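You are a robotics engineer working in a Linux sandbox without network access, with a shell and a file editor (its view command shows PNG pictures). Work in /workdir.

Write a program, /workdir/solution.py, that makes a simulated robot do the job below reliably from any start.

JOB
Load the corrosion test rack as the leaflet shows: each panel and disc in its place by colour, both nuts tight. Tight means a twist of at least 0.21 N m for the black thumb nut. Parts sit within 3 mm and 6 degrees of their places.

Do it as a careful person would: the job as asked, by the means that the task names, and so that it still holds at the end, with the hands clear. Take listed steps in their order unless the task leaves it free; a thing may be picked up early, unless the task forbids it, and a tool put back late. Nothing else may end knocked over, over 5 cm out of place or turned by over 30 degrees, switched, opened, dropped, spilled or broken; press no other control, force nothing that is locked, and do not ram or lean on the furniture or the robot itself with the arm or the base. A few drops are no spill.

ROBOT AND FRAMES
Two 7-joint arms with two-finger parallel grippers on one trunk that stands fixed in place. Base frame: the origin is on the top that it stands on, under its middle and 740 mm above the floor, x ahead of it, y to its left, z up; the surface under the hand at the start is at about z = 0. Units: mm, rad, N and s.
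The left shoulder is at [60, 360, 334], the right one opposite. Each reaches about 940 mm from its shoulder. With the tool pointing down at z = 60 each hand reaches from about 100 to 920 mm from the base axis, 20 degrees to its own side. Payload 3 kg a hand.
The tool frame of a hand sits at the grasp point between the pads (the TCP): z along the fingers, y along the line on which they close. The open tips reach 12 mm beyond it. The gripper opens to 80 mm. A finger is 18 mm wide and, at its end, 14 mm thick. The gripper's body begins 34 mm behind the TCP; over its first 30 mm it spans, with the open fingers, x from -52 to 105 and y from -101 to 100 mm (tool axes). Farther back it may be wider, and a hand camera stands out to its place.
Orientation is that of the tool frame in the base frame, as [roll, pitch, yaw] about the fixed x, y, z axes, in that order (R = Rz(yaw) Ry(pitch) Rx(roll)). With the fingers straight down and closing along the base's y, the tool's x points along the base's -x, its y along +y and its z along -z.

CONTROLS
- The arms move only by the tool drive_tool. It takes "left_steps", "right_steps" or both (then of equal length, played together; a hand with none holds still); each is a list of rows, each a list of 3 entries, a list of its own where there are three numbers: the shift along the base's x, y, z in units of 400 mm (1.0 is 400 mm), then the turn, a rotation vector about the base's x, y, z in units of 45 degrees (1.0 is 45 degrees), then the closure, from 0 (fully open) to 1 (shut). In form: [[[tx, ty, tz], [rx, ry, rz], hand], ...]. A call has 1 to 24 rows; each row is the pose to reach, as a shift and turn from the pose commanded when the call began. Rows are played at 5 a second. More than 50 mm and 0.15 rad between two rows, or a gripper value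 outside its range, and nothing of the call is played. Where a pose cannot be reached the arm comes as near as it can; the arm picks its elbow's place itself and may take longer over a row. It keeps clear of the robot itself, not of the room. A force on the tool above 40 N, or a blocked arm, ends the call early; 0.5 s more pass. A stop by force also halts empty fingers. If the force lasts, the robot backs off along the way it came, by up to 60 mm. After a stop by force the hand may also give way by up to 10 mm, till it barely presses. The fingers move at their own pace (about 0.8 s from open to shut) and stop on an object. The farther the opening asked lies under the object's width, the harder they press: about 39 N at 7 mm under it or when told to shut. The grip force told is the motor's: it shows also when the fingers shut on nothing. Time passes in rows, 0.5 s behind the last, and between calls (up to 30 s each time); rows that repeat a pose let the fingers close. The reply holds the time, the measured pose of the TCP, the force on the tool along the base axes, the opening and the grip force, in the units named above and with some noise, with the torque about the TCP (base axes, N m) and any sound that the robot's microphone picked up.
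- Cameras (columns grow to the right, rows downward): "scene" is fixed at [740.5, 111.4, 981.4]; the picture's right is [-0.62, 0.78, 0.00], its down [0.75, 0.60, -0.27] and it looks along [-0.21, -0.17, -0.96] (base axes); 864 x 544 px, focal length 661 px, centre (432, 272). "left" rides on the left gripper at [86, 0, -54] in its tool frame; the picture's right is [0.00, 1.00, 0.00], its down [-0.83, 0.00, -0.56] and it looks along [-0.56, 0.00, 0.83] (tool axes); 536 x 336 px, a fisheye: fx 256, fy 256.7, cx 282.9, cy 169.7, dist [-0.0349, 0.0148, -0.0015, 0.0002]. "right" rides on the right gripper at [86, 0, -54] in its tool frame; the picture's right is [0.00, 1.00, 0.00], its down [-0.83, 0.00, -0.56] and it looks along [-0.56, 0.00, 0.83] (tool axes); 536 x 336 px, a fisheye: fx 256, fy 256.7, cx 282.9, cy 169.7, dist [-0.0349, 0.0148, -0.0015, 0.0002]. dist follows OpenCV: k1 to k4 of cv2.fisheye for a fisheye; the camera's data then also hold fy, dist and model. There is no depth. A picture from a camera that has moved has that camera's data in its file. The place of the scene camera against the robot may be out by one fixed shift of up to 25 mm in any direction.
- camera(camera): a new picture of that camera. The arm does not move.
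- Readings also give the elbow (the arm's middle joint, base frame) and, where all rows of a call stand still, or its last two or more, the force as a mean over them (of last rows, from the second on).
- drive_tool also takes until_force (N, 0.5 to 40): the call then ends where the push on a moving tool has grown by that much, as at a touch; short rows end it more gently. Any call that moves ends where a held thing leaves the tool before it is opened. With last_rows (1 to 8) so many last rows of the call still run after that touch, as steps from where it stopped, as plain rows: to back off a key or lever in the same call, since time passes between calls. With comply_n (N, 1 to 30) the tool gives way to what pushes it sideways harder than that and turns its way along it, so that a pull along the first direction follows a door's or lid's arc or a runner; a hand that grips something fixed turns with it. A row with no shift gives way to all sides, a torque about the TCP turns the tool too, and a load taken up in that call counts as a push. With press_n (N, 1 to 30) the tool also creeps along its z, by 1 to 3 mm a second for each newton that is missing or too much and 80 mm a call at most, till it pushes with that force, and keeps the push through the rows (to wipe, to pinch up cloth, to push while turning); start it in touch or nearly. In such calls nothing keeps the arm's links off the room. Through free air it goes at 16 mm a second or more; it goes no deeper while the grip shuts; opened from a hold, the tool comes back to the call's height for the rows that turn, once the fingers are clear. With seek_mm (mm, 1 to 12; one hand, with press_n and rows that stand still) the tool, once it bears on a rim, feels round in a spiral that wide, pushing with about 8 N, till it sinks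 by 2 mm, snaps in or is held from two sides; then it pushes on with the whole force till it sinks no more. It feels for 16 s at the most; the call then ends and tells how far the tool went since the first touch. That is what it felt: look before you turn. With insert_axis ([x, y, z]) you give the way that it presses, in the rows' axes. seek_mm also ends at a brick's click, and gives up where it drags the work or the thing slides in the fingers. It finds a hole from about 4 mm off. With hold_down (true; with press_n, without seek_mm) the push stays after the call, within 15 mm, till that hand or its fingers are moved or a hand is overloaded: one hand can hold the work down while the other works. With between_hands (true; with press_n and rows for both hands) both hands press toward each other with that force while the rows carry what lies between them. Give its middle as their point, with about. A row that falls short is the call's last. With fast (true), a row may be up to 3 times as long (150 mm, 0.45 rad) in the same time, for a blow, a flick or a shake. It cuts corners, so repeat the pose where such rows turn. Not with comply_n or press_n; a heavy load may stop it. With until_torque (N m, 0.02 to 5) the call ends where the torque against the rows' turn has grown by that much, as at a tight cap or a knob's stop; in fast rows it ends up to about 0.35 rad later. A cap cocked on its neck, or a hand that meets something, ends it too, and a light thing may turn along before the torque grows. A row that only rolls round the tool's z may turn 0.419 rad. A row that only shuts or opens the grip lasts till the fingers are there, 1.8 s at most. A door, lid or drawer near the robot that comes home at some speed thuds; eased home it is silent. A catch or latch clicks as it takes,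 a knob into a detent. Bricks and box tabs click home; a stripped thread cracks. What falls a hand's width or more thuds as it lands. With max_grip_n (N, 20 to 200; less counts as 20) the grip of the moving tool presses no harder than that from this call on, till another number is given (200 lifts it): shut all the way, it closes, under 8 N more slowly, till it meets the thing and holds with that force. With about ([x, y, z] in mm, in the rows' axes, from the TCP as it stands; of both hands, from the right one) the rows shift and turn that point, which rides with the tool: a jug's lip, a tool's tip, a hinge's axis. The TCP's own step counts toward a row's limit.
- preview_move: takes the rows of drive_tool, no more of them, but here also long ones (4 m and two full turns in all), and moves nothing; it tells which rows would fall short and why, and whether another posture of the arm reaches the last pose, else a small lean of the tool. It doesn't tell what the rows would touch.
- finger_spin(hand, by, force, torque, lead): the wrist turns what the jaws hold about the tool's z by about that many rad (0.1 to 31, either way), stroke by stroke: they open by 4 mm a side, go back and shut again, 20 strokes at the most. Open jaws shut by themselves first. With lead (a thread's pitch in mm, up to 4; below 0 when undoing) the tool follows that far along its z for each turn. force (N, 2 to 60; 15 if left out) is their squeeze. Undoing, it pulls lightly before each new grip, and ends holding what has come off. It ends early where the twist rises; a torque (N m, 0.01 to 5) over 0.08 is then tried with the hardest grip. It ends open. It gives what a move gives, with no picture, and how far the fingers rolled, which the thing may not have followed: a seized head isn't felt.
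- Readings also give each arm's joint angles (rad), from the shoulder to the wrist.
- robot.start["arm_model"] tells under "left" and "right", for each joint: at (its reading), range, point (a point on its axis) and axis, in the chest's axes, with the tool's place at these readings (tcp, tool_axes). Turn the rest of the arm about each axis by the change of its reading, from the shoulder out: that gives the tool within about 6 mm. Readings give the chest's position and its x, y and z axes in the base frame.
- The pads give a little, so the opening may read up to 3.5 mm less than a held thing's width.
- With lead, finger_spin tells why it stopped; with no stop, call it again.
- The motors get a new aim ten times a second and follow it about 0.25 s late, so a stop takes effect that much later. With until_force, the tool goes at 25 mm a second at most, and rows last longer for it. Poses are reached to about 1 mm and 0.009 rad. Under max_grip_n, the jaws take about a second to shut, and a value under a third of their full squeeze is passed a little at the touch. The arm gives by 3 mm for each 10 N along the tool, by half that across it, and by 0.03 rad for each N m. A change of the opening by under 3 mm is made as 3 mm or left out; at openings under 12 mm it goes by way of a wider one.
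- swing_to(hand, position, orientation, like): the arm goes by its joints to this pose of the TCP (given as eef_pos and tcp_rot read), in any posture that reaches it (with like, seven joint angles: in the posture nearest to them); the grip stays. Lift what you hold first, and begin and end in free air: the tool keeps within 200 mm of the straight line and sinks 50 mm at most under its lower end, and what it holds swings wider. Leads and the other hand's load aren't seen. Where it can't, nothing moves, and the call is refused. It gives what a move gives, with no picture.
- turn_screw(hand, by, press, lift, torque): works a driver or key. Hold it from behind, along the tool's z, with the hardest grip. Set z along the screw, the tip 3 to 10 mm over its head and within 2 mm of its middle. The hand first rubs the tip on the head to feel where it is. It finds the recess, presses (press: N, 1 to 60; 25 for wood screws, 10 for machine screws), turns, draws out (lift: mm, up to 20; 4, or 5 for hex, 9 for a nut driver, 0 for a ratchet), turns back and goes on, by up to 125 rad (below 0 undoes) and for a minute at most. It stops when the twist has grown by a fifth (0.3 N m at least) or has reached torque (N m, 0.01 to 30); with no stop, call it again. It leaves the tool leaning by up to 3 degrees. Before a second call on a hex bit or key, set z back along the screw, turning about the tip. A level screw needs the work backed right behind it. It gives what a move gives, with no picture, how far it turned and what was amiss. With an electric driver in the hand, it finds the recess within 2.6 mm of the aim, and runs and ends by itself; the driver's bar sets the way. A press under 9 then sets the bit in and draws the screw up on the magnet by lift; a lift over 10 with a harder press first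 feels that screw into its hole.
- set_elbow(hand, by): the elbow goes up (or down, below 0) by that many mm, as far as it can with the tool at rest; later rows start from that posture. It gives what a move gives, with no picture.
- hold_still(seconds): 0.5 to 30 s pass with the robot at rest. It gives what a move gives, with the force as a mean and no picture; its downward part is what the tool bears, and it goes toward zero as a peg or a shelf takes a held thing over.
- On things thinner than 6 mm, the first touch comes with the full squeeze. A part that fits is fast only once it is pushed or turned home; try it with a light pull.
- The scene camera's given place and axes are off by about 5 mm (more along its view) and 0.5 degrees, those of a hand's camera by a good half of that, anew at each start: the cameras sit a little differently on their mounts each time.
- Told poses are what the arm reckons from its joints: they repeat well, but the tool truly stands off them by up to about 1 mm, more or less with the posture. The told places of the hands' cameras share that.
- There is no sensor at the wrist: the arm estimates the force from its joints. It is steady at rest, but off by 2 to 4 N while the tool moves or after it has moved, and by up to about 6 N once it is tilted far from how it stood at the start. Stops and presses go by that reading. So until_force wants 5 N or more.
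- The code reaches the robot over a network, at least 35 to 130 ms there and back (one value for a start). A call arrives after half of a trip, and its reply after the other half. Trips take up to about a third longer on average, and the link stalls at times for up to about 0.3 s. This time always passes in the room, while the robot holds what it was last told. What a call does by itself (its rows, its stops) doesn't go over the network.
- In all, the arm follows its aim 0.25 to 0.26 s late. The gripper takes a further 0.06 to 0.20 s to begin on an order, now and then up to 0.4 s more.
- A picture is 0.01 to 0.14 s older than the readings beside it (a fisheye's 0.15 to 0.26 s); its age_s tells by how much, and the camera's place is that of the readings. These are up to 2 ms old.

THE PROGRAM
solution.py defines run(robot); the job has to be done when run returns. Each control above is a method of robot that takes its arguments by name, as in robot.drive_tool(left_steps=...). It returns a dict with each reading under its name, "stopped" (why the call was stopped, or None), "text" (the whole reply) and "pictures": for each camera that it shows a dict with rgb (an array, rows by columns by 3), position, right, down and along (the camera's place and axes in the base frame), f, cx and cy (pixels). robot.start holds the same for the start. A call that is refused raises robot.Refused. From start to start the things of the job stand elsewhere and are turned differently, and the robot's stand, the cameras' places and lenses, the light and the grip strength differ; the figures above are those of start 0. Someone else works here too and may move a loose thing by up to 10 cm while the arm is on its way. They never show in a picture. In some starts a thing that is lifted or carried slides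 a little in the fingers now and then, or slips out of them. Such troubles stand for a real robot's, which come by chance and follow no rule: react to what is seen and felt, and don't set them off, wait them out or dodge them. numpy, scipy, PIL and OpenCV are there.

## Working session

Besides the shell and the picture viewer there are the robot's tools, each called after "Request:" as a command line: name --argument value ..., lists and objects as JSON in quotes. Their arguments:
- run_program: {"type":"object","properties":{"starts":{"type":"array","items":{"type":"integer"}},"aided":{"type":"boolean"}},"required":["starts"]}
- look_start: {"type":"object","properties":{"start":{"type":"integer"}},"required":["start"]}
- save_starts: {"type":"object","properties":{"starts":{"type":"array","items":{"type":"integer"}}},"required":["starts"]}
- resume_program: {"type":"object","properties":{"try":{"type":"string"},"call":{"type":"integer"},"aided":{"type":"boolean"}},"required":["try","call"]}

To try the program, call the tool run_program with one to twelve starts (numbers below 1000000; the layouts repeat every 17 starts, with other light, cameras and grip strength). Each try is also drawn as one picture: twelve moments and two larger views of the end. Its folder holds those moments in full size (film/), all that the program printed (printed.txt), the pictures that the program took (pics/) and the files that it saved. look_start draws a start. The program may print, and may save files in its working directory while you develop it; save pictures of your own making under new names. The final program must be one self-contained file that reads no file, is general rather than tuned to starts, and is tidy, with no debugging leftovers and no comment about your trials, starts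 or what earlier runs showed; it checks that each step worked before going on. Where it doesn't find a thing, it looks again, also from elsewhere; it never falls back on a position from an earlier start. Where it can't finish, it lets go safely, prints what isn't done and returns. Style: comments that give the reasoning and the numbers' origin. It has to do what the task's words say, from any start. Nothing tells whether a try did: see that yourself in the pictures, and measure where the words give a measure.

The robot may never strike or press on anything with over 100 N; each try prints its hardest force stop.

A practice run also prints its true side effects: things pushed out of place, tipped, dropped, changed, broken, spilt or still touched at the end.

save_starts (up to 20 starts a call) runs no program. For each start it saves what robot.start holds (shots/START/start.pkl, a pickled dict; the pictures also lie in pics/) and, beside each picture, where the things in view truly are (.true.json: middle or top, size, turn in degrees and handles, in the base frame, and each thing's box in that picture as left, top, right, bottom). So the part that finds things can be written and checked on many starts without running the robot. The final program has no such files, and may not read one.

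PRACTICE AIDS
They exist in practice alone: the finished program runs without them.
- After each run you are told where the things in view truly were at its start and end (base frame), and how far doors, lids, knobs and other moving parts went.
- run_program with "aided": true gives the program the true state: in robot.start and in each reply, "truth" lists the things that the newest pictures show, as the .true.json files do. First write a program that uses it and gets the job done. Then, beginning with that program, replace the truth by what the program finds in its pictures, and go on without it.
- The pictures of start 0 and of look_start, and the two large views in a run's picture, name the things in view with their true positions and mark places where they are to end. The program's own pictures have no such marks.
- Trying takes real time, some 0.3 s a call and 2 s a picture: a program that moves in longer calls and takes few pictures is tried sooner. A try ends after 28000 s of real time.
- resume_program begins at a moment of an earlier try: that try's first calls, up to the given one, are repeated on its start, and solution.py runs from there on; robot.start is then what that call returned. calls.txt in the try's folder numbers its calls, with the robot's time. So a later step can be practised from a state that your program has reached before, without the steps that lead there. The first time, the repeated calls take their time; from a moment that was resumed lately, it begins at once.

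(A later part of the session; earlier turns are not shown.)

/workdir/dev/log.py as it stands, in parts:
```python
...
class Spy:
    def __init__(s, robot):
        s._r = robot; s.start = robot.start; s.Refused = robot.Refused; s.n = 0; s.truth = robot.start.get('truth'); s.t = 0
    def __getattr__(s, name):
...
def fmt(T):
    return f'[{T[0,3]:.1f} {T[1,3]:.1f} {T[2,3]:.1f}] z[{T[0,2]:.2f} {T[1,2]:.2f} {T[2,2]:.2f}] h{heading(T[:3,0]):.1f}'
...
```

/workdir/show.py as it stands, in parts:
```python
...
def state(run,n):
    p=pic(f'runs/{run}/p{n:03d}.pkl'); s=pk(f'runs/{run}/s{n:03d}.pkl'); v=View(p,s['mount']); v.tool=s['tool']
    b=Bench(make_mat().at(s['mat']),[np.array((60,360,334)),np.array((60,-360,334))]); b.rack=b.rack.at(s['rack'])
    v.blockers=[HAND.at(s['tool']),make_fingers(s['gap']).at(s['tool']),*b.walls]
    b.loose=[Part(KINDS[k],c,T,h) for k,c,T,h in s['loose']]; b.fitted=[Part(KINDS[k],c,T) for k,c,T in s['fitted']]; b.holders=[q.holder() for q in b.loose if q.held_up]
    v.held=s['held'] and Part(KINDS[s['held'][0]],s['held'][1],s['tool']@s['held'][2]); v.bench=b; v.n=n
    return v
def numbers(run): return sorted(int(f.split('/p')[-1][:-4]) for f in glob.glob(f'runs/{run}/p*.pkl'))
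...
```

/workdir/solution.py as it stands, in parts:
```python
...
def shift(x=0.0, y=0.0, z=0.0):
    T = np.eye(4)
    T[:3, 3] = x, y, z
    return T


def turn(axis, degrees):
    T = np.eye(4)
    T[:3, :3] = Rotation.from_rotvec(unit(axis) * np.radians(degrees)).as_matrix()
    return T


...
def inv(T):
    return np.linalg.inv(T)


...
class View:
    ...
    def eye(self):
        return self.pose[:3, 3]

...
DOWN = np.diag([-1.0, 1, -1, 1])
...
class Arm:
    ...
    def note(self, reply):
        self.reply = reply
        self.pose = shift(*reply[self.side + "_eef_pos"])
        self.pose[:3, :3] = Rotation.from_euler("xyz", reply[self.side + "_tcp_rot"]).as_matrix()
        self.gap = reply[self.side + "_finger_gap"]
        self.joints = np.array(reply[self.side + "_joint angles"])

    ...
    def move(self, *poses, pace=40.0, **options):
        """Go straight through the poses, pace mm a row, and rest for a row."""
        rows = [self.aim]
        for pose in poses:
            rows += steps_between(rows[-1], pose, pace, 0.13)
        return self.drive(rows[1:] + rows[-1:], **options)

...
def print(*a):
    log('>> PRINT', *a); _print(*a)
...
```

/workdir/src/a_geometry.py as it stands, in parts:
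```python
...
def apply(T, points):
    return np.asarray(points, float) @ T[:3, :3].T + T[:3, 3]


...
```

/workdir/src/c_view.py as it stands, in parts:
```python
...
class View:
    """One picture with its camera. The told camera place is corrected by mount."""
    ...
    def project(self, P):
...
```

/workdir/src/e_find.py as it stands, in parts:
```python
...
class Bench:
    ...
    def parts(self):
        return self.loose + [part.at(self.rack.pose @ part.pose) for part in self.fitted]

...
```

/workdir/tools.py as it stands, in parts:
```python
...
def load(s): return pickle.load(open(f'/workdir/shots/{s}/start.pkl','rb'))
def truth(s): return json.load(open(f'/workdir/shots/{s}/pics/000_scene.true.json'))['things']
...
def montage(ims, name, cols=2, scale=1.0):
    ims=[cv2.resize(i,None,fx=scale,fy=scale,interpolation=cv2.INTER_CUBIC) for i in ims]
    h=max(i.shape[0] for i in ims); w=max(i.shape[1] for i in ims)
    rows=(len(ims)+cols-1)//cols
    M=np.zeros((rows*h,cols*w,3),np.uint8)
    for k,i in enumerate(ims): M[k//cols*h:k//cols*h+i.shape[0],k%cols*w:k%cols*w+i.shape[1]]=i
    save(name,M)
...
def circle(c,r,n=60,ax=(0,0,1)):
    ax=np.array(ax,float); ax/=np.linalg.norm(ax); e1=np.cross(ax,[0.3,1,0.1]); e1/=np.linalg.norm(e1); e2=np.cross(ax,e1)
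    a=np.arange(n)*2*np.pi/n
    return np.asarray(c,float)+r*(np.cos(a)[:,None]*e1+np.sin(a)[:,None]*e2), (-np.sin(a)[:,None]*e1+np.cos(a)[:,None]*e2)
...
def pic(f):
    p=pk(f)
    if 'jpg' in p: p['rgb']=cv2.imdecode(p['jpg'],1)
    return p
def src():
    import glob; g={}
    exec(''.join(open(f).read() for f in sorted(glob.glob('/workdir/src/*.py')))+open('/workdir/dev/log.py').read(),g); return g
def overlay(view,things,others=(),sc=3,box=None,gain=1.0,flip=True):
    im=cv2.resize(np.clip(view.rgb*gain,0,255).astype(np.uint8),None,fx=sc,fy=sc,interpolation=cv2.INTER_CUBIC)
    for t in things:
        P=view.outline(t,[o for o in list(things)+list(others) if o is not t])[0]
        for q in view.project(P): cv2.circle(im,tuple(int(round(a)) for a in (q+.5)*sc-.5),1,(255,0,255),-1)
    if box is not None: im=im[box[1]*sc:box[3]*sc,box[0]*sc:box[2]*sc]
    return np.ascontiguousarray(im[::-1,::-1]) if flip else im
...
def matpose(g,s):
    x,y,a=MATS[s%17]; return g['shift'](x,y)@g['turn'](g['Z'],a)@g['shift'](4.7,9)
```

```bash
cd /workdir; sed -n '76,82p' runs/015_start65/log.txt | cut -c1-200; sed -n '106,114p' runs/015_start66/log.txt | cut -c1-200; sed -n '144,153p' runs/015_start64/log.txt | cut -c1-200;  sed -n '143,152p' runs/015_start67/log.txt | cut -c1-200; sed -n '132,135p' runs/015_start0/log.txt | cut -c1-200; sed -n '275,278p' runs/015_start64/log.txt | cut -c1-200
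```

```text
#79 camera right
#81 t211 drive r n9  p[174.3, -3.1, 226.9] F[0.9, 0.4, 0.6] T0.01 gap17.1/0  
#82 camera right
#84 t215 drive r n18  p[261.6, 89.3, 226.6] F[1.2, 0.4, 2.0] T0.09 gap17.1/0  
#85 camera right
>> find red panel 0s 
>> pick raised the red panel was no longer where it had been
#116 t276 drive r n10  p[379.4, -519.8, 329.8] F[-0.2, 0.4, 0.6] T0.08 gap80.0/0  
#119 t281 drive l n18  p[377.2, 116.0, 126.3] F[-0.1, 2.0, 2.2] T-0.02 gap17.6/0  
#120 camera left
#122 t284 drive l n11  p[452.5, 182.5, 226.6] F[0.8, 1.2, 0.5] T0.01 gap17.6/0  
#123 camera left
#125 t290 drive l n24  p[331.0, 140.5, 242.5] F[1.5, 1.2, 1.8] T-0.1 gap17.6/0  
#126 camera left
>> find red panel 0s 
>> find white panel 0s 
>> SEATED red panel 3 [-1.84 -1.89  0.58] [ 0.34 -0.38  0.06] 0.62 0.58
#157 t338 drive r n24  p[379.8, -520.0, 330.1] F[1.2, -0.7, -2.0] T-0.01 gap80.2/0  {'stops so far': '1, the hardest at 40 N'}
#158 t339 drive r n2  p[379.9, -519.5, 330.0] F[1.6, -0.8, -1.9] T-0.01 gap80.2/0  {'stops so far': '1, the hardest at 40 N'}
#161 t343 drive l n17  p[653.2, 419.3, 117.4] F[-0.1, 0.6, -1.5] T-0.09 gap17.1/0  {'stops so far': '1, the hardest at 40 N'}
#162 camera left
#163 t345 drive l n2  p[654.9, 424.2, 94.5] F[0.6, -0.5, -1.7] T0.09 gap17.1/0  {'stops so far': '1, the hardest at 40 N'}
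#164 t346 drive l n5 until_force=9 p[655.5, 424.4, 72.8] F[0.0, 0.5, -1.4] T0.12 gap17.1/0  {'stops so far': '1, the hardest at 40 N'}
#165 t347 drive l n1 max_grip_n=200.0 p[655.4, 424.5, 72.8] F[0.4, 0.8, -1.5] T0.14 gap0.0/30  {'stops so far': '1, the hardest at 40 N'}
#166 t349 drive l n1  p[655.4, 424.5, 72.8] F[0.3, 0.8, -1.5] T0.15 gap17.1/0  {'stops so far': '1, the hardest at 40 N'}
#167 t350 drive l n3  p[655.6, 424.7, 117.5] F[-1.5, 0.1, -1.6] T0.13 gap17.1/0  {'stops so far': '1, the hardest at 40 N'}
>> SEATED red panel 1 [-0.88 -0.73  0.52] [ 0.74 -0.49 -0.94] 0.61 0.43
#157 t357 drive r n24  p[383.1, -503.2, 324.1] F[1.1, -1.3, 0.6] T0.08 gap11.2/0  
#158 t358 drive r n3  p[379.7, -520.0, 330.1] F[1.1, -0.8, 0.1] T0.04 gap11.2/0  
#161 t362 drive l n15  p[278.7, 87.7, 126.2] F[-0.4, -0.4, 0.3] T0.14 gap17.3/0  
#162 camera left
#163 t364 drive l n2  p[279.5, 88.4, 103.4] F[0.1, -0.3, -0.1] T0.04 gap17.3/0  
#164 t366 drive l n5 until_force=9 p[279.2, 87.6, 80.9] F[0.7, 1.3, 0.2] T0.12 gap17.3/0  
#165 t366 drive l n1 max_grip_n=200.0 p[279.2, 87.6, 80.9] F[0.4, 1.3, 0.4] T0.11 gap2.9/34  
#166 t368 drive l n4  p[279.1, 88.0, 111.1] F[0.6, 0.7, 0.0] T0.01 gap0.0/24 stopped in row 4: the held thing left the tool {'stopped in row 4 (left hand)': 'the held thing left the tool; the commande
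#167 t369 drive l n1  p[279.1, 88.0, 111.0] F[0.7, 0.7, 0.1] T-0.01 gap29.9/0  
#135 t258 drive l n22  p[399.9, 480.5, 330.4] F[-1.6, -1.8, -0.1] T0.1 gap11.0/0  
#138 t261 drive r n13  p[463.9, -311.7, 71.4] F[-2.7, 0.8, -2.1] T-0.04 gap60.0/0  
#139 camera right
#141 t267 drive r n22  p[381.5, -257.2, 227.4] F[-0.3, -0.7, -4.1] T-0.06 gap60.0/0  
#297 t608 drive l n22  p[399.6, 481.2, 328.4] F[0.2, 1.3, -1.2] T0.1 gap11.0/0  {'stops so far': '1, the hardest at 40 N'}
#300 t612 drive r n12  p[464.3, -311.7, 71.5] F[-0.6, 0.0, 0.5] T-0.01 gap60.0/0  {'stops so far': '1, the hardest at 40 N'}
#301 camera right
#303 t617 drive r n19  p[382.8, -255.5, 226.7] F[0.6, -0.2, -0.7] T-0.15 gap60.0/0  {'stops so far': '1, the hardest at 40 N'}
```

```bash
cd /workdir; grep -n '>>' runs/015_start52/log.txt | cut -c1-220 | sed -n '5,60p'; sed -n '243,273p' runs/015_start64/log.txt | cut -c1-210
```

```text
31:>> find red panel 8s 0.32 [126, 133, 48] t1H
32:>> find blue panel 5s 0.60 [188, 73, 47] t1H
33:>> find green panel 7s 0.33 [181, 187, 48] t1H
34:>> find orange funnel 5s 0.66 [329, 203, 47] t1
35:>> find black nut 3s 0.75 [456, 182, 16] t0; 0.74 [575, 118, 8] t0
36:>> find steel disc 4s 0.76 [619, -247, 19] t0H; 0.70 [572, -200, 19] t0H
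37:>> find copper disc 5s 0.70 [526, -153, 19] t0H; 0.70 [566, -299, 20] t0H
38:>> find brass disc 6s 0.73 [472, -206, 19] t0H; 0.72 [519, -253, 19] t0H
39:>> find collector tube 16s 0.48 [147, 521, 15] t90
45:>> gaping 0.17 0.00 0.17
46:>> inspect collector tube [146.6 520.9 15.0] z[0.71 0.71 -0.00] h-132.2 -> None 0.25 0.22
47:>> find white panel 15s 0.42 [238, 126, 47] t1H
54:>> inspect white panel [238.3 126.5 47.4] z[0.02 0.01 1.00] h42.6 H -> white panel [244.8 123.8 48.8] z[-0.01 -0.01 1.00] h45.1 H 0.56 0.56
55:>> find collector cup 2s 0.26 [768, -511, 15] t0
56:>> find white spacer 5s 0.68 [645, -48, 16] t0; 0.65 [696, -60, 16] t0; 0.65 [678, -3, 8] t0; 0.62 [723, -183, 16] t0; 0.60 [588, -351, 8] t0; 0.59 [721, -307, 8] t0
69:>> find collector tube 17s 0.48 [147, 521, 15] t90
75:>> gaping 0.15 0.00 0.15
76:>> inspect collector tube [146.6 520.9 15.0] z[0.71 0.71 -0.00] h-132.2 -> None 0.21 0.19
90:>> find collector tube 7s 0.60 [266, 358, 53] t1
99:>> PICKED 1s red panel [126.4 133.2 48.0] z[0.01 0.01 1.00] h44.6 H right stage None like 0.42 held [0.0 0.1 33.0] z[-0.00 -0.00 -1.00] h-89.9
102:>> sight [-0.7 0.4 32.0] z[-0.01 -0.00 -1.00] h-90.2 agree 0.72 0.77 0.56 rack [392.6 -17.8 -0.0] z[-0.00 -0.00 1.00] h45.0
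110:>> SEATED red panel 1 [ 0.28  0.07 -0.49] [ 0.21 -0.42  0.26] 0.33 0.10
115:>> SEATED red panel 3 [ 0.59 -1.37 -0.5 ] [ 0.05 -1.93 -0.91] 0.48 0.40
122:>> PICKED 0s white panel [244.8 123.8 48.8] z[-0.01 -0.01 1.00] h45.1 H right stage None like 0.46 held [-0.3 -0.1 32.9] z[0.00 0.00 -1.00] h-90.0
125:>> sight [-2.2 -0.0 36.0] z[0.26 0.00 -0.96] h-89.7 agree 0.56 0.61 0.55 rack [392.3 -16.6 0.3] z[-0.00 -0.00 1.00] h44.8
132:>> sight [1.0 0.3 35.2] z[0.21 -0.00 -0.98] h-89.8 agree 0.78 0.78 0.56 rack [391.9 -17.1 -0.2] z[-0.00 -0.00 1.00] h44.9
139:>> sight [4.3 0.3 34.6] z[0.12 -0.00 -0.99] h-89.8 agree 0.74 0.75 0.55 rack [392.7 -17.5 -0.5] z[-0.00 -0.00 1.00] h44.9
146:>> sight [7.1 0.2 33.7] z[0.03 0.00 -1.00] h-89.7 agree 0.73 0.74 0.55 rack [392.9 -17.4 -0.1] z[-0.00 -0.00 1.00] h44.8
151:>> PRINT Trying again: the white panel in slot 2 won't go in.
152:>> set_down raised there is no place to put the white panel down
153:>> PRINT Stopped: there is no place to put the white panel down. Not done: white panel in slot 2, blue panel in slot 3, green panel in slot 4, steel disc on stud 1, copper disc on stud 2, white spacer on stud 1, whit
#267 t519 drive l n12  p[390.7, 107.0, 126.7] F[-0.3, 1.7, -3.8] T-0.07 gap3.0/39  {'stops so far': '1, the hardest at 40 N'}
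#268 camera left
>> sight [2.3 0.5 32.4] z[-0.02 0.01 -1.00] h-90.0 agree 0.67 0.65 0.54 rack [463.7 11.8 -0.2] z[0.00 0.00 1.00] h-0.4
#269 t521 drive l n2  p[392.7, 107.0, 119.1] F[-0.1, 1.2, -3.2] T-0.09 gap3.0/39  {'stops so far': '1, the hardest at 40 N'}
#270 t522 drive l n6 until_force=9 p[393.1, 106.4, 116.8] F[0.5, 0.9, -5.2] T-0.12 gap3.0/39 stopped in row 2: TOUCH {'stops so far': '1, the hardest at 40 N', 'stopped in row 2 (left hand)': "the force on the 
#271 t539 drive l n3 press_n=8 seek_mm=4 insert_axis=[0.34, -0.0, -0.94] p[392.6, 104.2, 113.2] F[0.9, -5.6, 4.3] T0.08 gap3.0/39  {'the left tool went since the first touch': [-1.7, -2.4, -3.4], 'stops so far'
#272 t540 drive l n3  p[387.3, 106.0, 123.1] F[0.9, -0.6, -4.2] T-0.15 gap3.0/39  {'stops so far': '1, the hardest at 40 N'}
#274 t541 drive l n2  p[389.6, 108.6, 125.0] F[0.8, -0.3, -4.1] T-0.05 gap3.0/39  {'stops so far': '1, the hardest at 40 N'}
#275 camera left
>> sight [5.3 0.7 30.7] z[-0.04 -0.00 -1.00] h-89.7 agree 0.71 0.69 0.60 rack [464.0 11.4 -0.2] z[-0.00 0.00 1.00] h-0.5
#276 t543 drive l n2  p[393.1, 105.1, 116.6] F[-0.2, 0.1, -2.0] T-0.09 gap3.0/39  {'stops so far': '1, the hardest at 40 N'}
#277 t544 drive l n6 until_force=9 p[393.1, 105.0, 116.6] F[-0.1, 0.5, -2.1] T-0.09 gap3.0/39 stopped in row 2: TOUCH {'stops so far': '1, the hardest at 40 N', 'stopped in row 2 (left hand)': "the force on the
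#278 t561 drive l n3 press_n=8 seek_mm=5 insert_axis=[0.34, -0.0, -0.94] p[399.2, 107.2, 113.6] F[-6.6, -2.1, 1.1] T-0.17 gap3.0/39  {'the left tool went since the first touch': [5.9, 1.9, -3.0], 'stops so far'
#279 t562 drive l n3  p[395.8, 107.6, 124.9] F[-1.1, -0.6, -3.3] T-0.2 gap3.0/39  {'stops so far': '1, the hardest at 40 N'}
#281 t563 drive l n2  p[391.8, 104.6, 124.3] F[-0.5, 0.7, -3.0] T-0.17 gap3.0/39  {'stops so far': '1, the hardest at 40 N'}
#282 camera left
>> sight [7.5 0.6 29.4] z[-0.10 0.00 -1.00] h-89.9 agree 0.67 0.67 0.55 rack [464.5 11.6 -0.0] z[0.00 0.00 1.00] h-0.6
#283 t565 drive l n2  p[395.4, 103.7, 116.9] F[-2.3, 0.1, -2.7] T-0.15 gap3.0/39  {'stops so far': '1, the hardest at 40 N'}
#284 t566 drive l n6 until_force=9 p[396.2, 104.0, 113.5] F[-0.5, 0.4, -1.4] T-0.13 gap3.0/39 stopped in row 3: TOUCH {'stops so far': '1, the hardest at 40 N', 'stopped in row 3 (left hand)': "the force on the
#285 t574 drive l n3 press_n=8 seek_mm=6 insert_axis=[0.34, -0.0, -0.94] p[398.6, 91.2, 103.0] F[-1.9, -0.4, -1.0] T-0.01 gap3.0/39 stopped in row 3: it sank and bears again, or is held from two sides {'the lef
#286 t575 drive l n4  p[391.5, 91.2, 123.1] F[-0.2, 0.2, -3.4] T0.02 gap3.0/39  {'stops so far': '1, the hardest at 40 N'}
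#288 t576 drive l n3  p[391.6, 103.6, 124.0] F[0.3, 1.1, -2.5] T0.0 gap3.0/39  {'stops so far': '1, the hardest at 40 N'}
#289 camera left
>> sight [17.1 0.5 33.9] z[-0.22 0.00 -0.98] h-89.6 agree 0.67 0.74 0.56 rack [464.3 11.6 -0.1] z[-0.00 0.00 1.00] h-0.6
#290 t578 drive l n2  p[392.0, 99.9, 124.2] F[-0.2, 0.7, -3.3] T-0.03 gap3.0/39  {'stops so far': '1, the hardest at 40 N'}
#291 t580 drive l n6 until_force=9 p[397.1, 99.0, 109.6] F[0.2, 0.1, -3.2] T-0.02 gap3.0/39 stopped in row 5: TOUCH {'stops so far': '1, the hardest at 40 N', 'stopped in row 5 (left hand)': "the force on the t
#292 t597 drive l n3 press_n=8 seek_mm=7 insert_axis=[0.34, -0.0, -0.94] p[402.8, 94.7, 106.9] F[-2.3, -1.8, 4.3] T-0.14 gap3.0/39  {'the left tool went since the first touch': [5.6, -4.3, -2.7], 'stops so far'
#293 t599 drive l n1  p[402.8, 95.1, 106.9] F[0.3, 2.1, -3.0] T-0.11 gap11.0/0  {'stops so far': '1, the hardest at 40 N'}
#294 t600 drive l n2  p[402.8, 95.0, 106.9] F[0.3, 2.1, -3.0] T-0.12 gap11.0/0  {'stops so far': '1, the hardest at 40 N'}
#295 t602 drive l n5  p[387.4, 95.7, 146.8] F[-0.1, -0.7, -1.8] T0.06 gap11.0/0  {'stops so far': '1, the hardest at 40 N'}
#296 camera left
```

```bash
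cd /workdir; cat > mix.py <<'E'
# mix.py run:N ... [-o] [-b]: montage across runs
import sys; from show import *
ims=[]; sc=1.5 if '-b' in sys.argv else 1
for a in sys.argv[1:]:
    if a[0]=='-': continue
    r,n=a.split(':'); run=[d.split('/')[-1] for d in glob.glob('runs/'+r.replace('_','_start'))][0]; N=numbers(run); v=state(run,min(N,key=lambda k:abs(k-int(n))))
    im=overlay(v,[v.bench.rack,*v.bench.parts()]+([v.held] if v.held else []),sc=2) if '-o' in sys.argv else np.ascontiguousarray(v.rgb[::-1,::-1])
    im=cv2.resize(im,(int(536*sc),int(336*sc)),interpolation=cv2.INTER_AREA); cv2.putText(im,f'{r}:{v.n}',(5,18),0,0.6,(255,255,0),2); ims.append(im)
montage(ims,'m.png',2 if sc>1 or len(ims)==4 else min(3,len(ims)),1)
E
python3 mix.py 015_65:79 015_66:120 015_64:162 015_67:162 015_0:139 015_64:301 015_64:268 015_64:296 015_52:133
```

```text
(no output)
```

View /workdir/v/m.png

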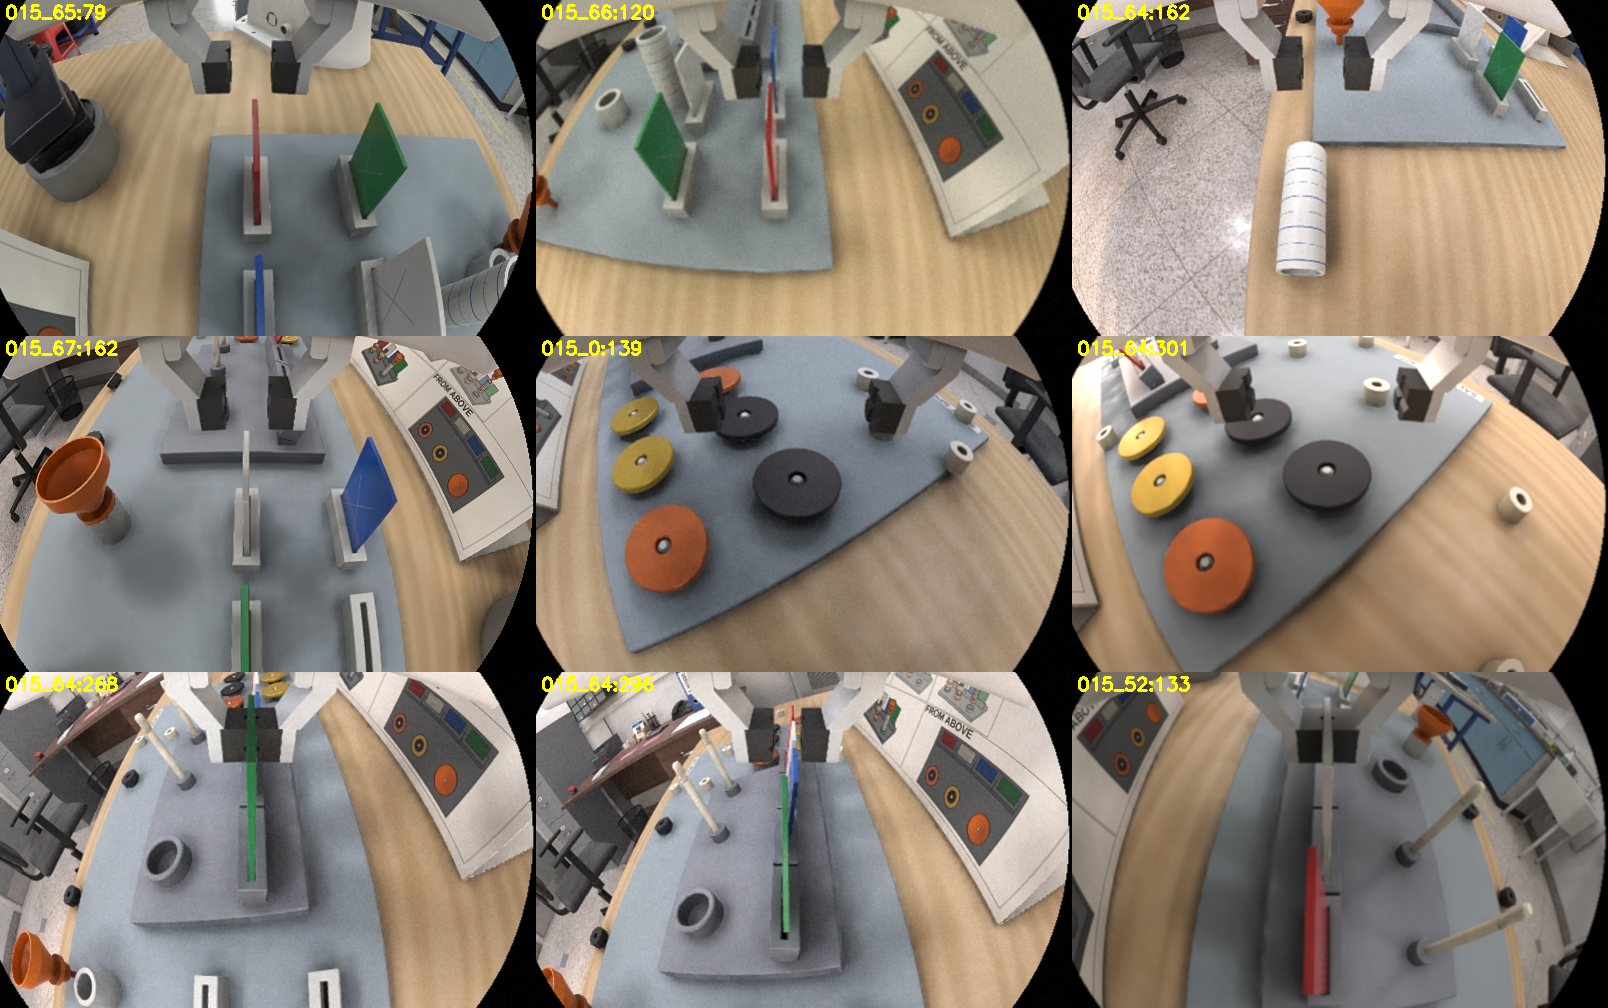

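```bash
cd /workdir; cat build.sh; ls exp; ls shots; cat > exp/e20.py <<'E'

def run(robot):
    robot = Spy(robot)
    s = robot.start
    for k in ('right_eef_pos','right_tcp_rot','right_joint angles','right_elbow','left_joint angles','left_elbow'): print(k, s[k])
    print(s['arm_model']['right']['range'])
    robot.camera(camera='scene')
    L = Arm.__new__(Arm); L.robot, L.side = robot, 'left'; L.note(s); L.aim = L.pose; L.opening = 80; L.mount = np.eye(4)
    goal = shift(600, 250, 450) @ turn(Z, -100) @ turn(Y, -50) @ DOWN
    L.move(goal)
    robot.camera(camera='left')
    r = robot.set_elbow(hand='right', by=300); print(r['text'][:100], r['right_joint angles'], r['right_elbow'])
    robot.camera(camera='left'); robot.camera(camera='scene')
E
cat src/*.py dev/log.py exp/e20.py > solution.py
```

```text
#!/bin/bash
# usage: build.sh [extra files]
cd /workdir; cat src/*.py "$@" > solution.py; python3 -m py_compile solution.py
base.py
e1.py
e2.py
e3.py
e4.py
e5.py
e6.py
e7.py
e8.py
0
1
10
11
12
13
14
15
16
2
3
4
5
6
7
8
9
```

Request:
resume_program --try "015_start0" --call 254

```text
start 0: the program crashed; ended at 443 s after 1 calls; force stops 0; side effects: none; picture: runs/016_start0/film.png
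truly, at the start (base frame, mm): steel disc middle [465.0, -246.0, 20.0], turned 90.0 degrees; nylon spacer middle [400.0, -403.0, 8.0], turned -45.0 degrees; copper disc middle [390.0, -312.0, 20.0], turned 90.0 degrees; nylon spacer middle [548.0, -297.0, 16.0], turned -133.0 degrees; brass disc middle [390.0, -180.0, 20.0], turned 90.0 degrees; nylon spacer middle [651.0, -318.0, 16.0], turned -135.0 degrees; steel disc middle [465.0, -312.0, 20.0], turned 90.0 degrees; nylon spacer middle [579.0, -349.0, 16.0], turned -101.0 degrees; copper disc middle [465.0, -180.0, 20.0], turned 90.0 degrees; nylon spacer middle [684.0, -247.0, 9.0], turned -86.0 degrees; brass disc middle [390.0, -246.0, 20.0], turned 90.0 degrees; nylon spacer middle [585.0, -242.0, 16.0], turned 155.0 degrees; red scribed panel middle [385.0, 300.0, 48.0], turned 90.0 degrees; white scribed panel middle [460.0, 215.0, 48.0], turned 90.0 degrees; blue scribed panel middle [385.0, 215.0, 48.0], turned 90.0 degrees; green scribed panel middle [460.0, 300.0, 48.0], turned 90.0 degrees
truly, at the end (base frame, mm): steel disc middle [499.0, -85.0, 41.0], turned 140.0 degrees; nylon spacer middle [400.0, -403.0, 8.0], turned -45.0 degrees; copper disc middle [390.0, -312.0, 20.0], turned 90.0 degrees; nylon spacer middle [548.0, -297.0, 16.0], turned -133.0 degrees; brass disc middle [390.0, -180.0, 20.0], turned 90.0 degrees; nylon spacer middle [651.0, -318.0, 16.0], turned -135.0 degrees; steel disc middle [465.0, -312.0, 20.0], turned 90.0 degrees; nylon spacer middle [579.0, -349.0, 16.0], turned -101.0 degrees; copper disc middle [500.0, -2.0, 41.0], turned 141.0 degrees; nylon spacer middle [684.0, -247.0, 9.0], turned -86.0 degrees; brass disc middle [390.0, -246.0, 20.0], turned 90.0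 degrees; nylon spacer middle [499.0, -85.0, 51.0], turned -145.0 degrees; red scribed panel middle [410.0, -86.0, 69.0], turned 90.0 degrees; white scribed panel middle [410.0, -23.0, 69.0], turned 90.0 degrees; blue scribed panel middle [410.0, 42.0, 69.0], turned 90.0 degrees; green scribed panel middle [410.0, 105.0, 69.0], turned 90.0 degrees
right_eef_pos [579.5, -349.7, 131.4]
right_tcp_rot [3.133, 0.0, -2.229]
right_joint angles [-1.312, 1.045, 1.386, 2.225, -1.222, 1.127, -0.133]
right_elbow [210.0, -611.1, 479.0]
left_joint angles [0.209, -0.665, -0.503, 2.627, -0.333, 1.143, -0.052]
left_elbow [-66.9, 428.0, 627.0]
[[-2.86234, 2.86234], [-1.72788, 1.72788], [-2.86234, 2.86234], [0.10472, 3.03687], [-2.86234, 2.86234], [-0.57596, 3.12414], [-3.64774, 2.07694]]
Traceback (most recent call last):
  File "solution.py", line 1672, in run
    robot.camera(camera='scene')
    ~~~~~~~~~~~~^^^^^^^^^^^^^^^^
  File "solution.py", line 1649, in call
    p = dict(r['pictures'][kw['camera']]); p['truth'] = r.get('truth'); p['gap'] = getattr(s, 'gaps', {}).get(kw['camera']); p['side'] = kw['camera']
                                                                                   ^^^^^^^^^^^^^^^^^^^^^^^^^^
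AttributeError: 'function' object has no attribute 'get'
```

```bash
cd /workdir; sed -i "s/s.n = 0; s.truth/s.n = 0; s.gaps = {}; s.truth/" dev/log.py; cat src/*.py dev/log.py exp/e20.py > solution.py; python3 - <<'E'
from tools import *
import glob
for s in range(17):
    t=truth(s); print(s, len(t), sorted(set(x['name'].split()[-1] for x in t)), sum('spacer' in x['name'] for x in t), np.round(load(s)['pictures']['scene']['position']))
print(truth(0)[0])
E
```

```text
0 16 ['disc', 'panel', 'spacer'] 6 [740. 111. 981.]
1 16 ['disc', 'panel', 'spacer'] 6 [1148.  -58.  695.]
2 16 ['disc', 'panel', 'spacer'] 6 [1200. -214.  661.]
3 16 ['disc', 'panel', 'spacer'] 6 [ 926. -868.  604.]
4 16 ['disc', 'panel', 'spacer'] 6 [ 749. -230.  998.]
5 16 ['disc', 'panel', 'spacer'] 6 [371. 628. 717.]
6 16 ['disc', 'panel', 'spacer'] 6 [1214. -836.  885.]
7 16 ['disc', 'panel', 'spacer'] 6 [228. 662. 665.]
8 16 ['disc', 'panel', 'spacer'] 6 [1019.  -61.  859.]
9 16 ['disc', 'panel', 'spacer'] 6 [1245. -171. 1058.]
10 16 ['disc', 'panel', 'spacer'] 6 [ 1215. -1297.  1077.]
11 16 ['disc', 'panel', 'spacer'] 6 [1180.  782.  774.]
12 16 ['disc', 'panel', 'spacer'] 6 [1450. -138.  866.]
13 16 ['disc', 'panel', 'spacer'] 6 [1292. -802.  804.]
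14 16 ['disc', 'panel', 'spacer'] 6 [1496. -192.  835.]
15 16 ['disc', 'panel', 'spacer'] 6 [876. 305. 742.]
16 16 ['disc', 'panel', 'spacer'] 6 [1201. -266.  635.]
{'name': 'steel disc', 'centre': [465.0, -246.0, 20.0], 'size': [46.0, 46.0, 5.0], 'yaw': 90.0, 'tilt': 0, 'foot_top_z': [17.0, 22.0], 'box': [377, 167, 389, 181]}
```

Request:
resume_program --try "015_start0" --call 254

```text
start 0: the program ran to its end; ended at 449 s after 6 calls; force stops 0; side effects: none; picture: runs/017_start0/film.png
truly, at the start (base frame, mm): steel disc middle [465.0, -246.0, 20.0], turned 90.0 degrees; nylon spacer middle [400.0, -403.0, 8.0], turned -45.0 degrees; copper disc middle [390.0, -312.0, 20.0], turned 90.0 degrees; nylon spacer middle [548.0, -297.0, 16.0], turned -133.0 degrees; brass disc middle [390.0, -180.0, 20.0], turned 90.0 degrees; nylon spacer middle [651.0, -318.0, 16.0], turned -135.0 degrees; steel disc middle [465.0, -312.0, 20.0], turned 90.0 degrees; nylon spacer middle [579.0, -349.0, 16.0], turned -101.0 degrees; copper disc middle [465.0, -180.0, 20.0], turned 90.0 degrees; nylon spacer middle [684.0, -247.0, 9.0], turned -86.0 degrees; brass disc middle [390.0, -246.0, 20.0], turned 90.0 degrees; nylon spacer middle [585.0, -242.0, 16.0], turned 155.0 degrees; red scribed panel middle [385.0, 300.0, 48.0], turned 90.0 degrees; white scribed panel middle [460.0, 215.0, 48.0], turned 90.0 degrees; blue scribed panel middle [385.0, 215.0, 48.0], turned 90.0 degrees; green scribed panel middle [460.0, 300.0, 48.0], turned 90.0 degrees
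truly, at the end (base frame, mm): steel disc middle [499.0, -85.0, 41.0], turned 140.0 degrees; nylon spacer middle [400.0, -403.0, 8.0], turned -45.0 degrees; copper disc middle [390.0, -312.0, 20.0], turned 90.0 degrees; nylon spacer middle [548.0, -297.0, 16.0], turned -133.0 degrees; brass disc middle [390.0, -180.0, 20.0], turned 90.0 degrees; nylon spacer middle [651.0, -318.0, 16.0], turned -135.0 degrees; steel disc middle [465.0, -312.0, 20.0], turned 90.0 degrees; nylon spacer middle [579.0, -349.0, 16.0], turned -101.0 degrees; copper disc middle [500.0, -2.0, 41.0], turned 141.0 degrees; nylon spacer middle [684.0, -247.0, 9.0], turned -86.0 degrees; brass disc middle [390.0, -246.0, 20.0], turned 90.0 degrees; nylon spacer middle [499.0, -85.0, 51.0], turned -145.0 degrees; red scribed panel middle [410.0, -86.0, 69.0], turned 90.0 degrees; white scribed panel middle [410.0, -23.0, 69.0], turned 90.0 degrees; blue scribed panel middle [410.0, 42.0, 69.0], turned 90.0 degrees; green scribed panel middle [410.0, 105.0, 69.0], turned 90.0 degrees
right_eef_pos [579.5, -349.7, 131.4]
right_tcp_rot [3.133, 0.0, -2.229]
right_joint angles [-1.312, 1.045, 1.386, 2.225, -1.222, 1.127, -0.133]
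right_elbow [210.0, -611.1, 479.0]
left_joint angles [0.209, -0.665, -0.503, 2.627, -0.333, 1.143, -0.052]
left_elbow [-66.9, 428.0, 627.0]
[[-2.86234, 2.86234], [-1.72788, 1.72788], [-2.86234, 2.86234], [0.10472, 3.03687], [-2.86234, 2.86234], [-0.57596, 3.12414], [-3.64774, 2.07694]]
t: 449.0
left_eef_pos: [600.3, 250.0, 449.5]
left_tcp_rot: [-3.142, 0.871, 1.393]
left_contact_force [-0.604, 0.304, 0.602, 2.321, -0.298, 0.593, -0.684] [217.9, -412.0, 615.1]
```

```bash
cd /workdir; ls runs/017_start0/*.pkl; python3 -c "
from tools import *
import glob
P=[pic(f) for f in sorted(glob.glob('runs/017_start0/p*.pkl'))]
ims=[p['rgb'] if p['side']=='scene' else cv2.resize(p['rgb'][::-1,::-1],(864,544)) for p in P]
montage(ims,'m.png',2,0.8)
"
```

```text
runs/017_start0/p001.pkl
runs/017_start0/p003.pkl
runs/017_start0/p005.pkl
runs/017_start0/p006.pkl
```

View /workdir/v/m.png

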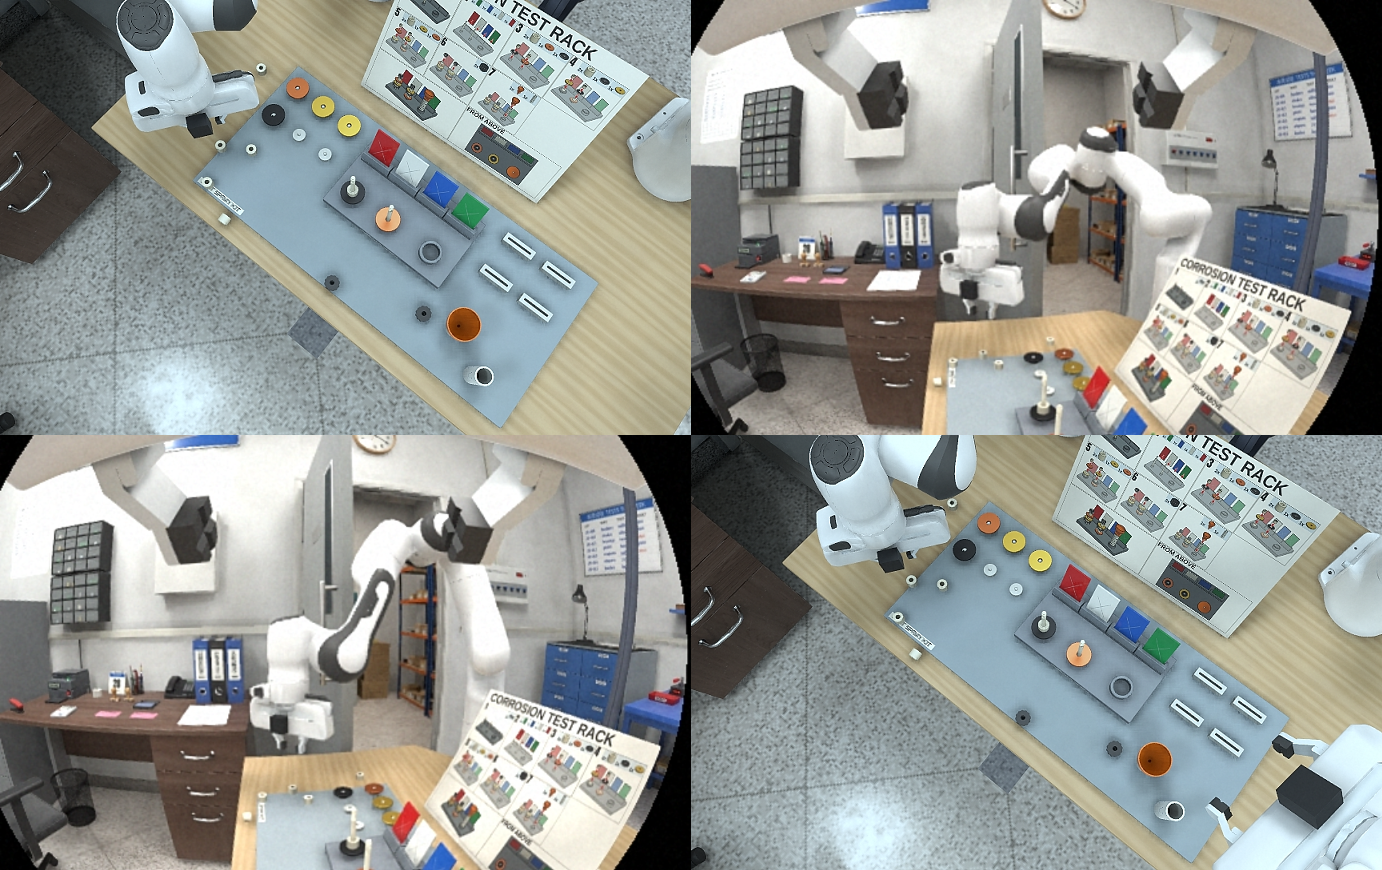

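```bash
cd /workdir; python3 - <<'E'
from tools import *
g=src(); globals().update(g)
# draw vertical test lines at v=-600 (table end) and -700 for several u, in scene pictures that show the right end
ims=[]
for s in (5,7,11,15,0,4):
    p=load(s)['pictures']['scene']; v=View(p); im=np.ascontiguousarray(p['rgb']).copy(); M=matpose(g,s)
    for (u,vv,c) in ((0,-600,(255,0,0)),(-200,-600,(255,255,0)),(0,-700,(0,255,0))):
        P=apply(M,[(u,vv,z) for z in np.arange(-740,500,20)]); 
        for q in v.project(P): cv2.circle(im,tuple(np.clip(q,-1e4,1e4).astype(int).tolist()),2,c,-1)
    cv2.putText(im,str(s),(5,25),0,1,(255,255,0),2); ims.append(im)
montage(ims,'m.png',3,0.62)
E
```

```text
(no output)
```

View /workdir/v/m.png

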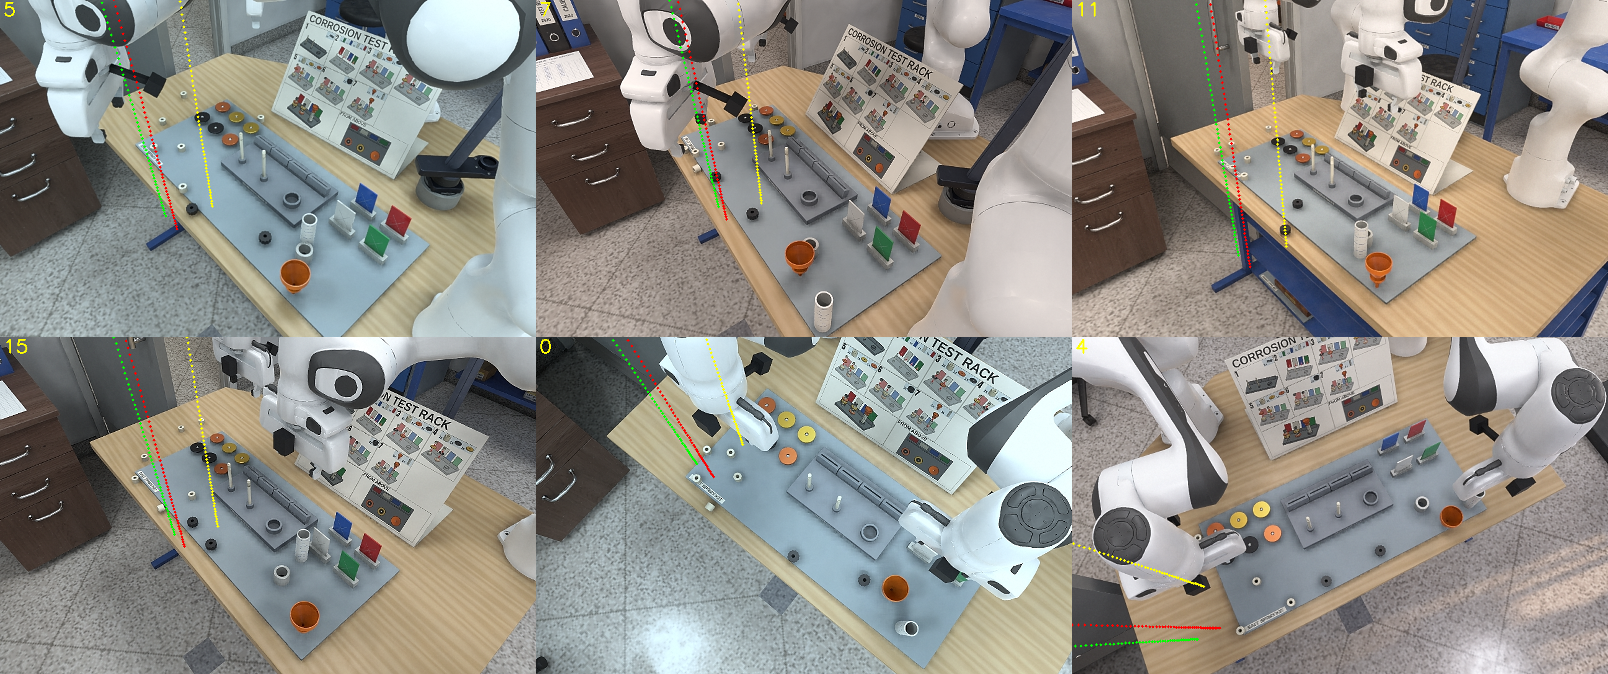

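```bash
cd /workdir; sed -n '116,133p' runs/015_start52/log.txt | cut -c1-200; cat > exp/e21.py <<'E'

def run(robot):
    robot = Spy(robot)
    s = robot.start
    for side in ('right', 'left'):
        r = robot.camera(camera=side)
        T = shift(*s[side + '_eef_pos']); T[:3, :3] = Rotation.from_euler('xyz', s[side + '_tcp_rot']).as_matrix()
        for t in r['truth']:
            q = apply(inv(T), t['centre'])
            if np.linalg.norm(q) < 60: print(side, fmt(T), q.round(1), t)
E
cat src/*.py dev/log.py exp/e21.py > solution.py
```

```text
#124 t290 drive r n12  p[244.4, 124.2, 125.9] F[0.0, -0.9, -0.1] T-0.16 gap17.0/0  
#125 camera right
#126 t291 drive r n2  p[239.7, 127.5, 103.6] F[0.6, 1.3, -0.5] T0.06 gap17.0/0  
#127 t293 drive r n5 until_force=9 p[239.8, 127.8, 81.6] F[0.9, 0.9, 1.0] T-0.03 gap17.0/0  
#128 t294 drive r n1 max_grip_n=200.0 p[239.6, 127.6, 81.7] F[-0.9, -0.5, 1.1] T0.0 gap3.0/39  
#129 t295 drive r n4  p[240.2, 127.9, 111.4] F[2.3, 0.4, -2.3] T-0.14 gap3.0/39  
>> PICKED 0s white panel [244.8 123.8 48.8] z[-0.01 -0.01 1.00] h45.1 H right stage None like 0.46 held [-0.3 -0.1 32.9] z[0.00 0.00 -1.00] h-90.0
#132 t299 drive r n15  p[363.0, -92.4, 127.0] F[0.9, -0.1, -0.9] T-0.07 gap3.0/39  
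#133 camera right
>> sight [-2.2 -0.0 36.0] z[0.26 0.00 -0.96] h-89.7 agree 0.56 0.61 0.55 rack [392.3 -16.6 0.3] z[-0.00 -0.00 1.00] h44.8
#134 t302 drive r n4  p[359.2, -85.4, 122.6] F[2.4, -1.2, 1.2] T-0.16 gap3.0/39  
#135 t303 drive r n6 until_force=9 p[360.4, -82.5, 112.0] F[2.1, -0.9, 0.4] T0.05 gap3.0/39 stopped in row 4: TOUCH {'stopped in row 4 (right hand)': "the force on the tool changed by as much as was a
#136 t319 drive r n3 press_n=8 seek_mm=4 insert_axis=[0.24, 0.24, -0.94] p[351.8, -77.6, 106.2] F[6.1, -0.1, 7.7] T-0.16 gap3.0/39  {'the right tool went since the first touch': [-8.8, 4.3, -5.6]}
#137 t320 drive r n4  p[344.0, -84.1, 125.3] F[2.8, -0.5, 0.3] T-0.03 gap3.0/40  
#139 t321 drive r n2  p[356.8, -86.5, 129.2] F[1.3, 0.8, -0.7] T-0.11 gap3.0/39  
#140 camera right
>> sight [1.0 0.3 35.2] z[0.21 -0.00 -0.98] h-89.8 agree 0.78 0.78 0.56 rack [391.9 -17.1 -0.2] z[-0.00 -0.00 1.00] h44.9
#141 t323 drive r n2  p[357.5, -84.5, 121.3] F[0.9, -0.3, 0.9] T-0.18 gap3.0/39  
```

Request:
resume_program --try "015_start52" --call 132 --aided true

```text
start 52: the program ran to its end; ended at 299 s after 2 calls; force stops 0; side effects: salt panel white is still touched; picture: runs/018_start52/film.png
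truly, at the start (base frame, mm): steel disc middle [573.0, -199.0, 20.0], turned 135.0 degrees; nylon spacer middle [590.0, -350.0, 8.0], turned -154.0 degrees; copper disc middle [567.0, -298.0, 20.0], turned 135.0 degrees; nylon spacer middle [645.0, -47.0, 16.0], turned 153.0 degrees; brass disc middle [474.0, -205.0, 20.0], turned 135.0 degrees; nylon spacer middle [722.0, -305.0, 8.0], turned 141.0 degrees; steel disc middle [620.0, -245.0, 20.0], turned 135.0 degrees; nylon spacer middle [678.0, -2.0, 8.0], turned 56.0 degrees; copper disc middle [527.0, -152.0, 20.0], turned 135.0 degrees; nylon spacer middle [696.0, -59.0, 16.0], turned 111.0 degrees; brass disc middle [520.0, -252.0, 20.0], turned 135.0 degrees; nylon spacer middle [724.0, -181.0, 16.0], turned 132.0 degrees; red scribed panel middle [131.0, 131.0, 48.0], turned 135.0 degrees; white scribed panel middle [244.0, 124.0, 48.0], turned 135.0 degrees; blue scribed panel middle [191.0, 71.0, 48.0], turned 135.0 degrees; green scribed panel middle [184.0, 184.0, 48.0], turned 135.0 degrees
truly, at the end (base frame, mm): steel disc middle [574.0, -199.0, 20.0], turned 135.0 degrees; nylon spacer middle [590.0, -350.0, 8.0], turned -154.0 degrees; copper disc middle [567.0, -298.0, 20.0], turned 135.0 degrees; nylon spacer middle [645.0, -47.0, 16.0], turned 153.0 degrees; brass disc middle [474.0, -205.0, 20.0], turned 135.0 degrees; nylon spacer middle [722.0, -305.0, 8.0], turned 141.0 degrees; steel disc middle [620.0, -245.0, 20.0], turned 135.0 degrees; nylon spacer middle [678.0, -2.0, 8.0], turned 56.0 degrees; copper disc middle [527.0, -152.0, 20.0], turned 135.0 degrees; nylon spacer middle [696.0, -59.0, 16.0], turned 111.0 degrees; brass disc middle [520.0, -252.0, 20.0], turned 135.0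 degrees; nylon spacer middle [724.0, -181.0, 16.0], turned 132.0 degrees; red scribed panel middle [421.0, -124.0, 69.0], turned 135.0 degrees; white scribed panel middle [376.0, -88.0, 95.0], turned 135.0 degrees; blue scribed panel middle [191.0, 71.0, 48.0], turned 135.0 degrees; green scribed panel middle [184.0, 184.0, 48.0], turned 135.0 degrees
right [363.1 -92.3 126.8] z[0.24 0.24 -0.94] h-45.1 [ 6.  -0.6 34.1] {'name': 'white scribed panel', 'centre': [376.0, -88.0, 95.0], 'size': [48.0, 3.0, 80.0], 'yaw': 135.0, 'tilt': 20, 'foot_top_z': [57.0, 133.0]}
```

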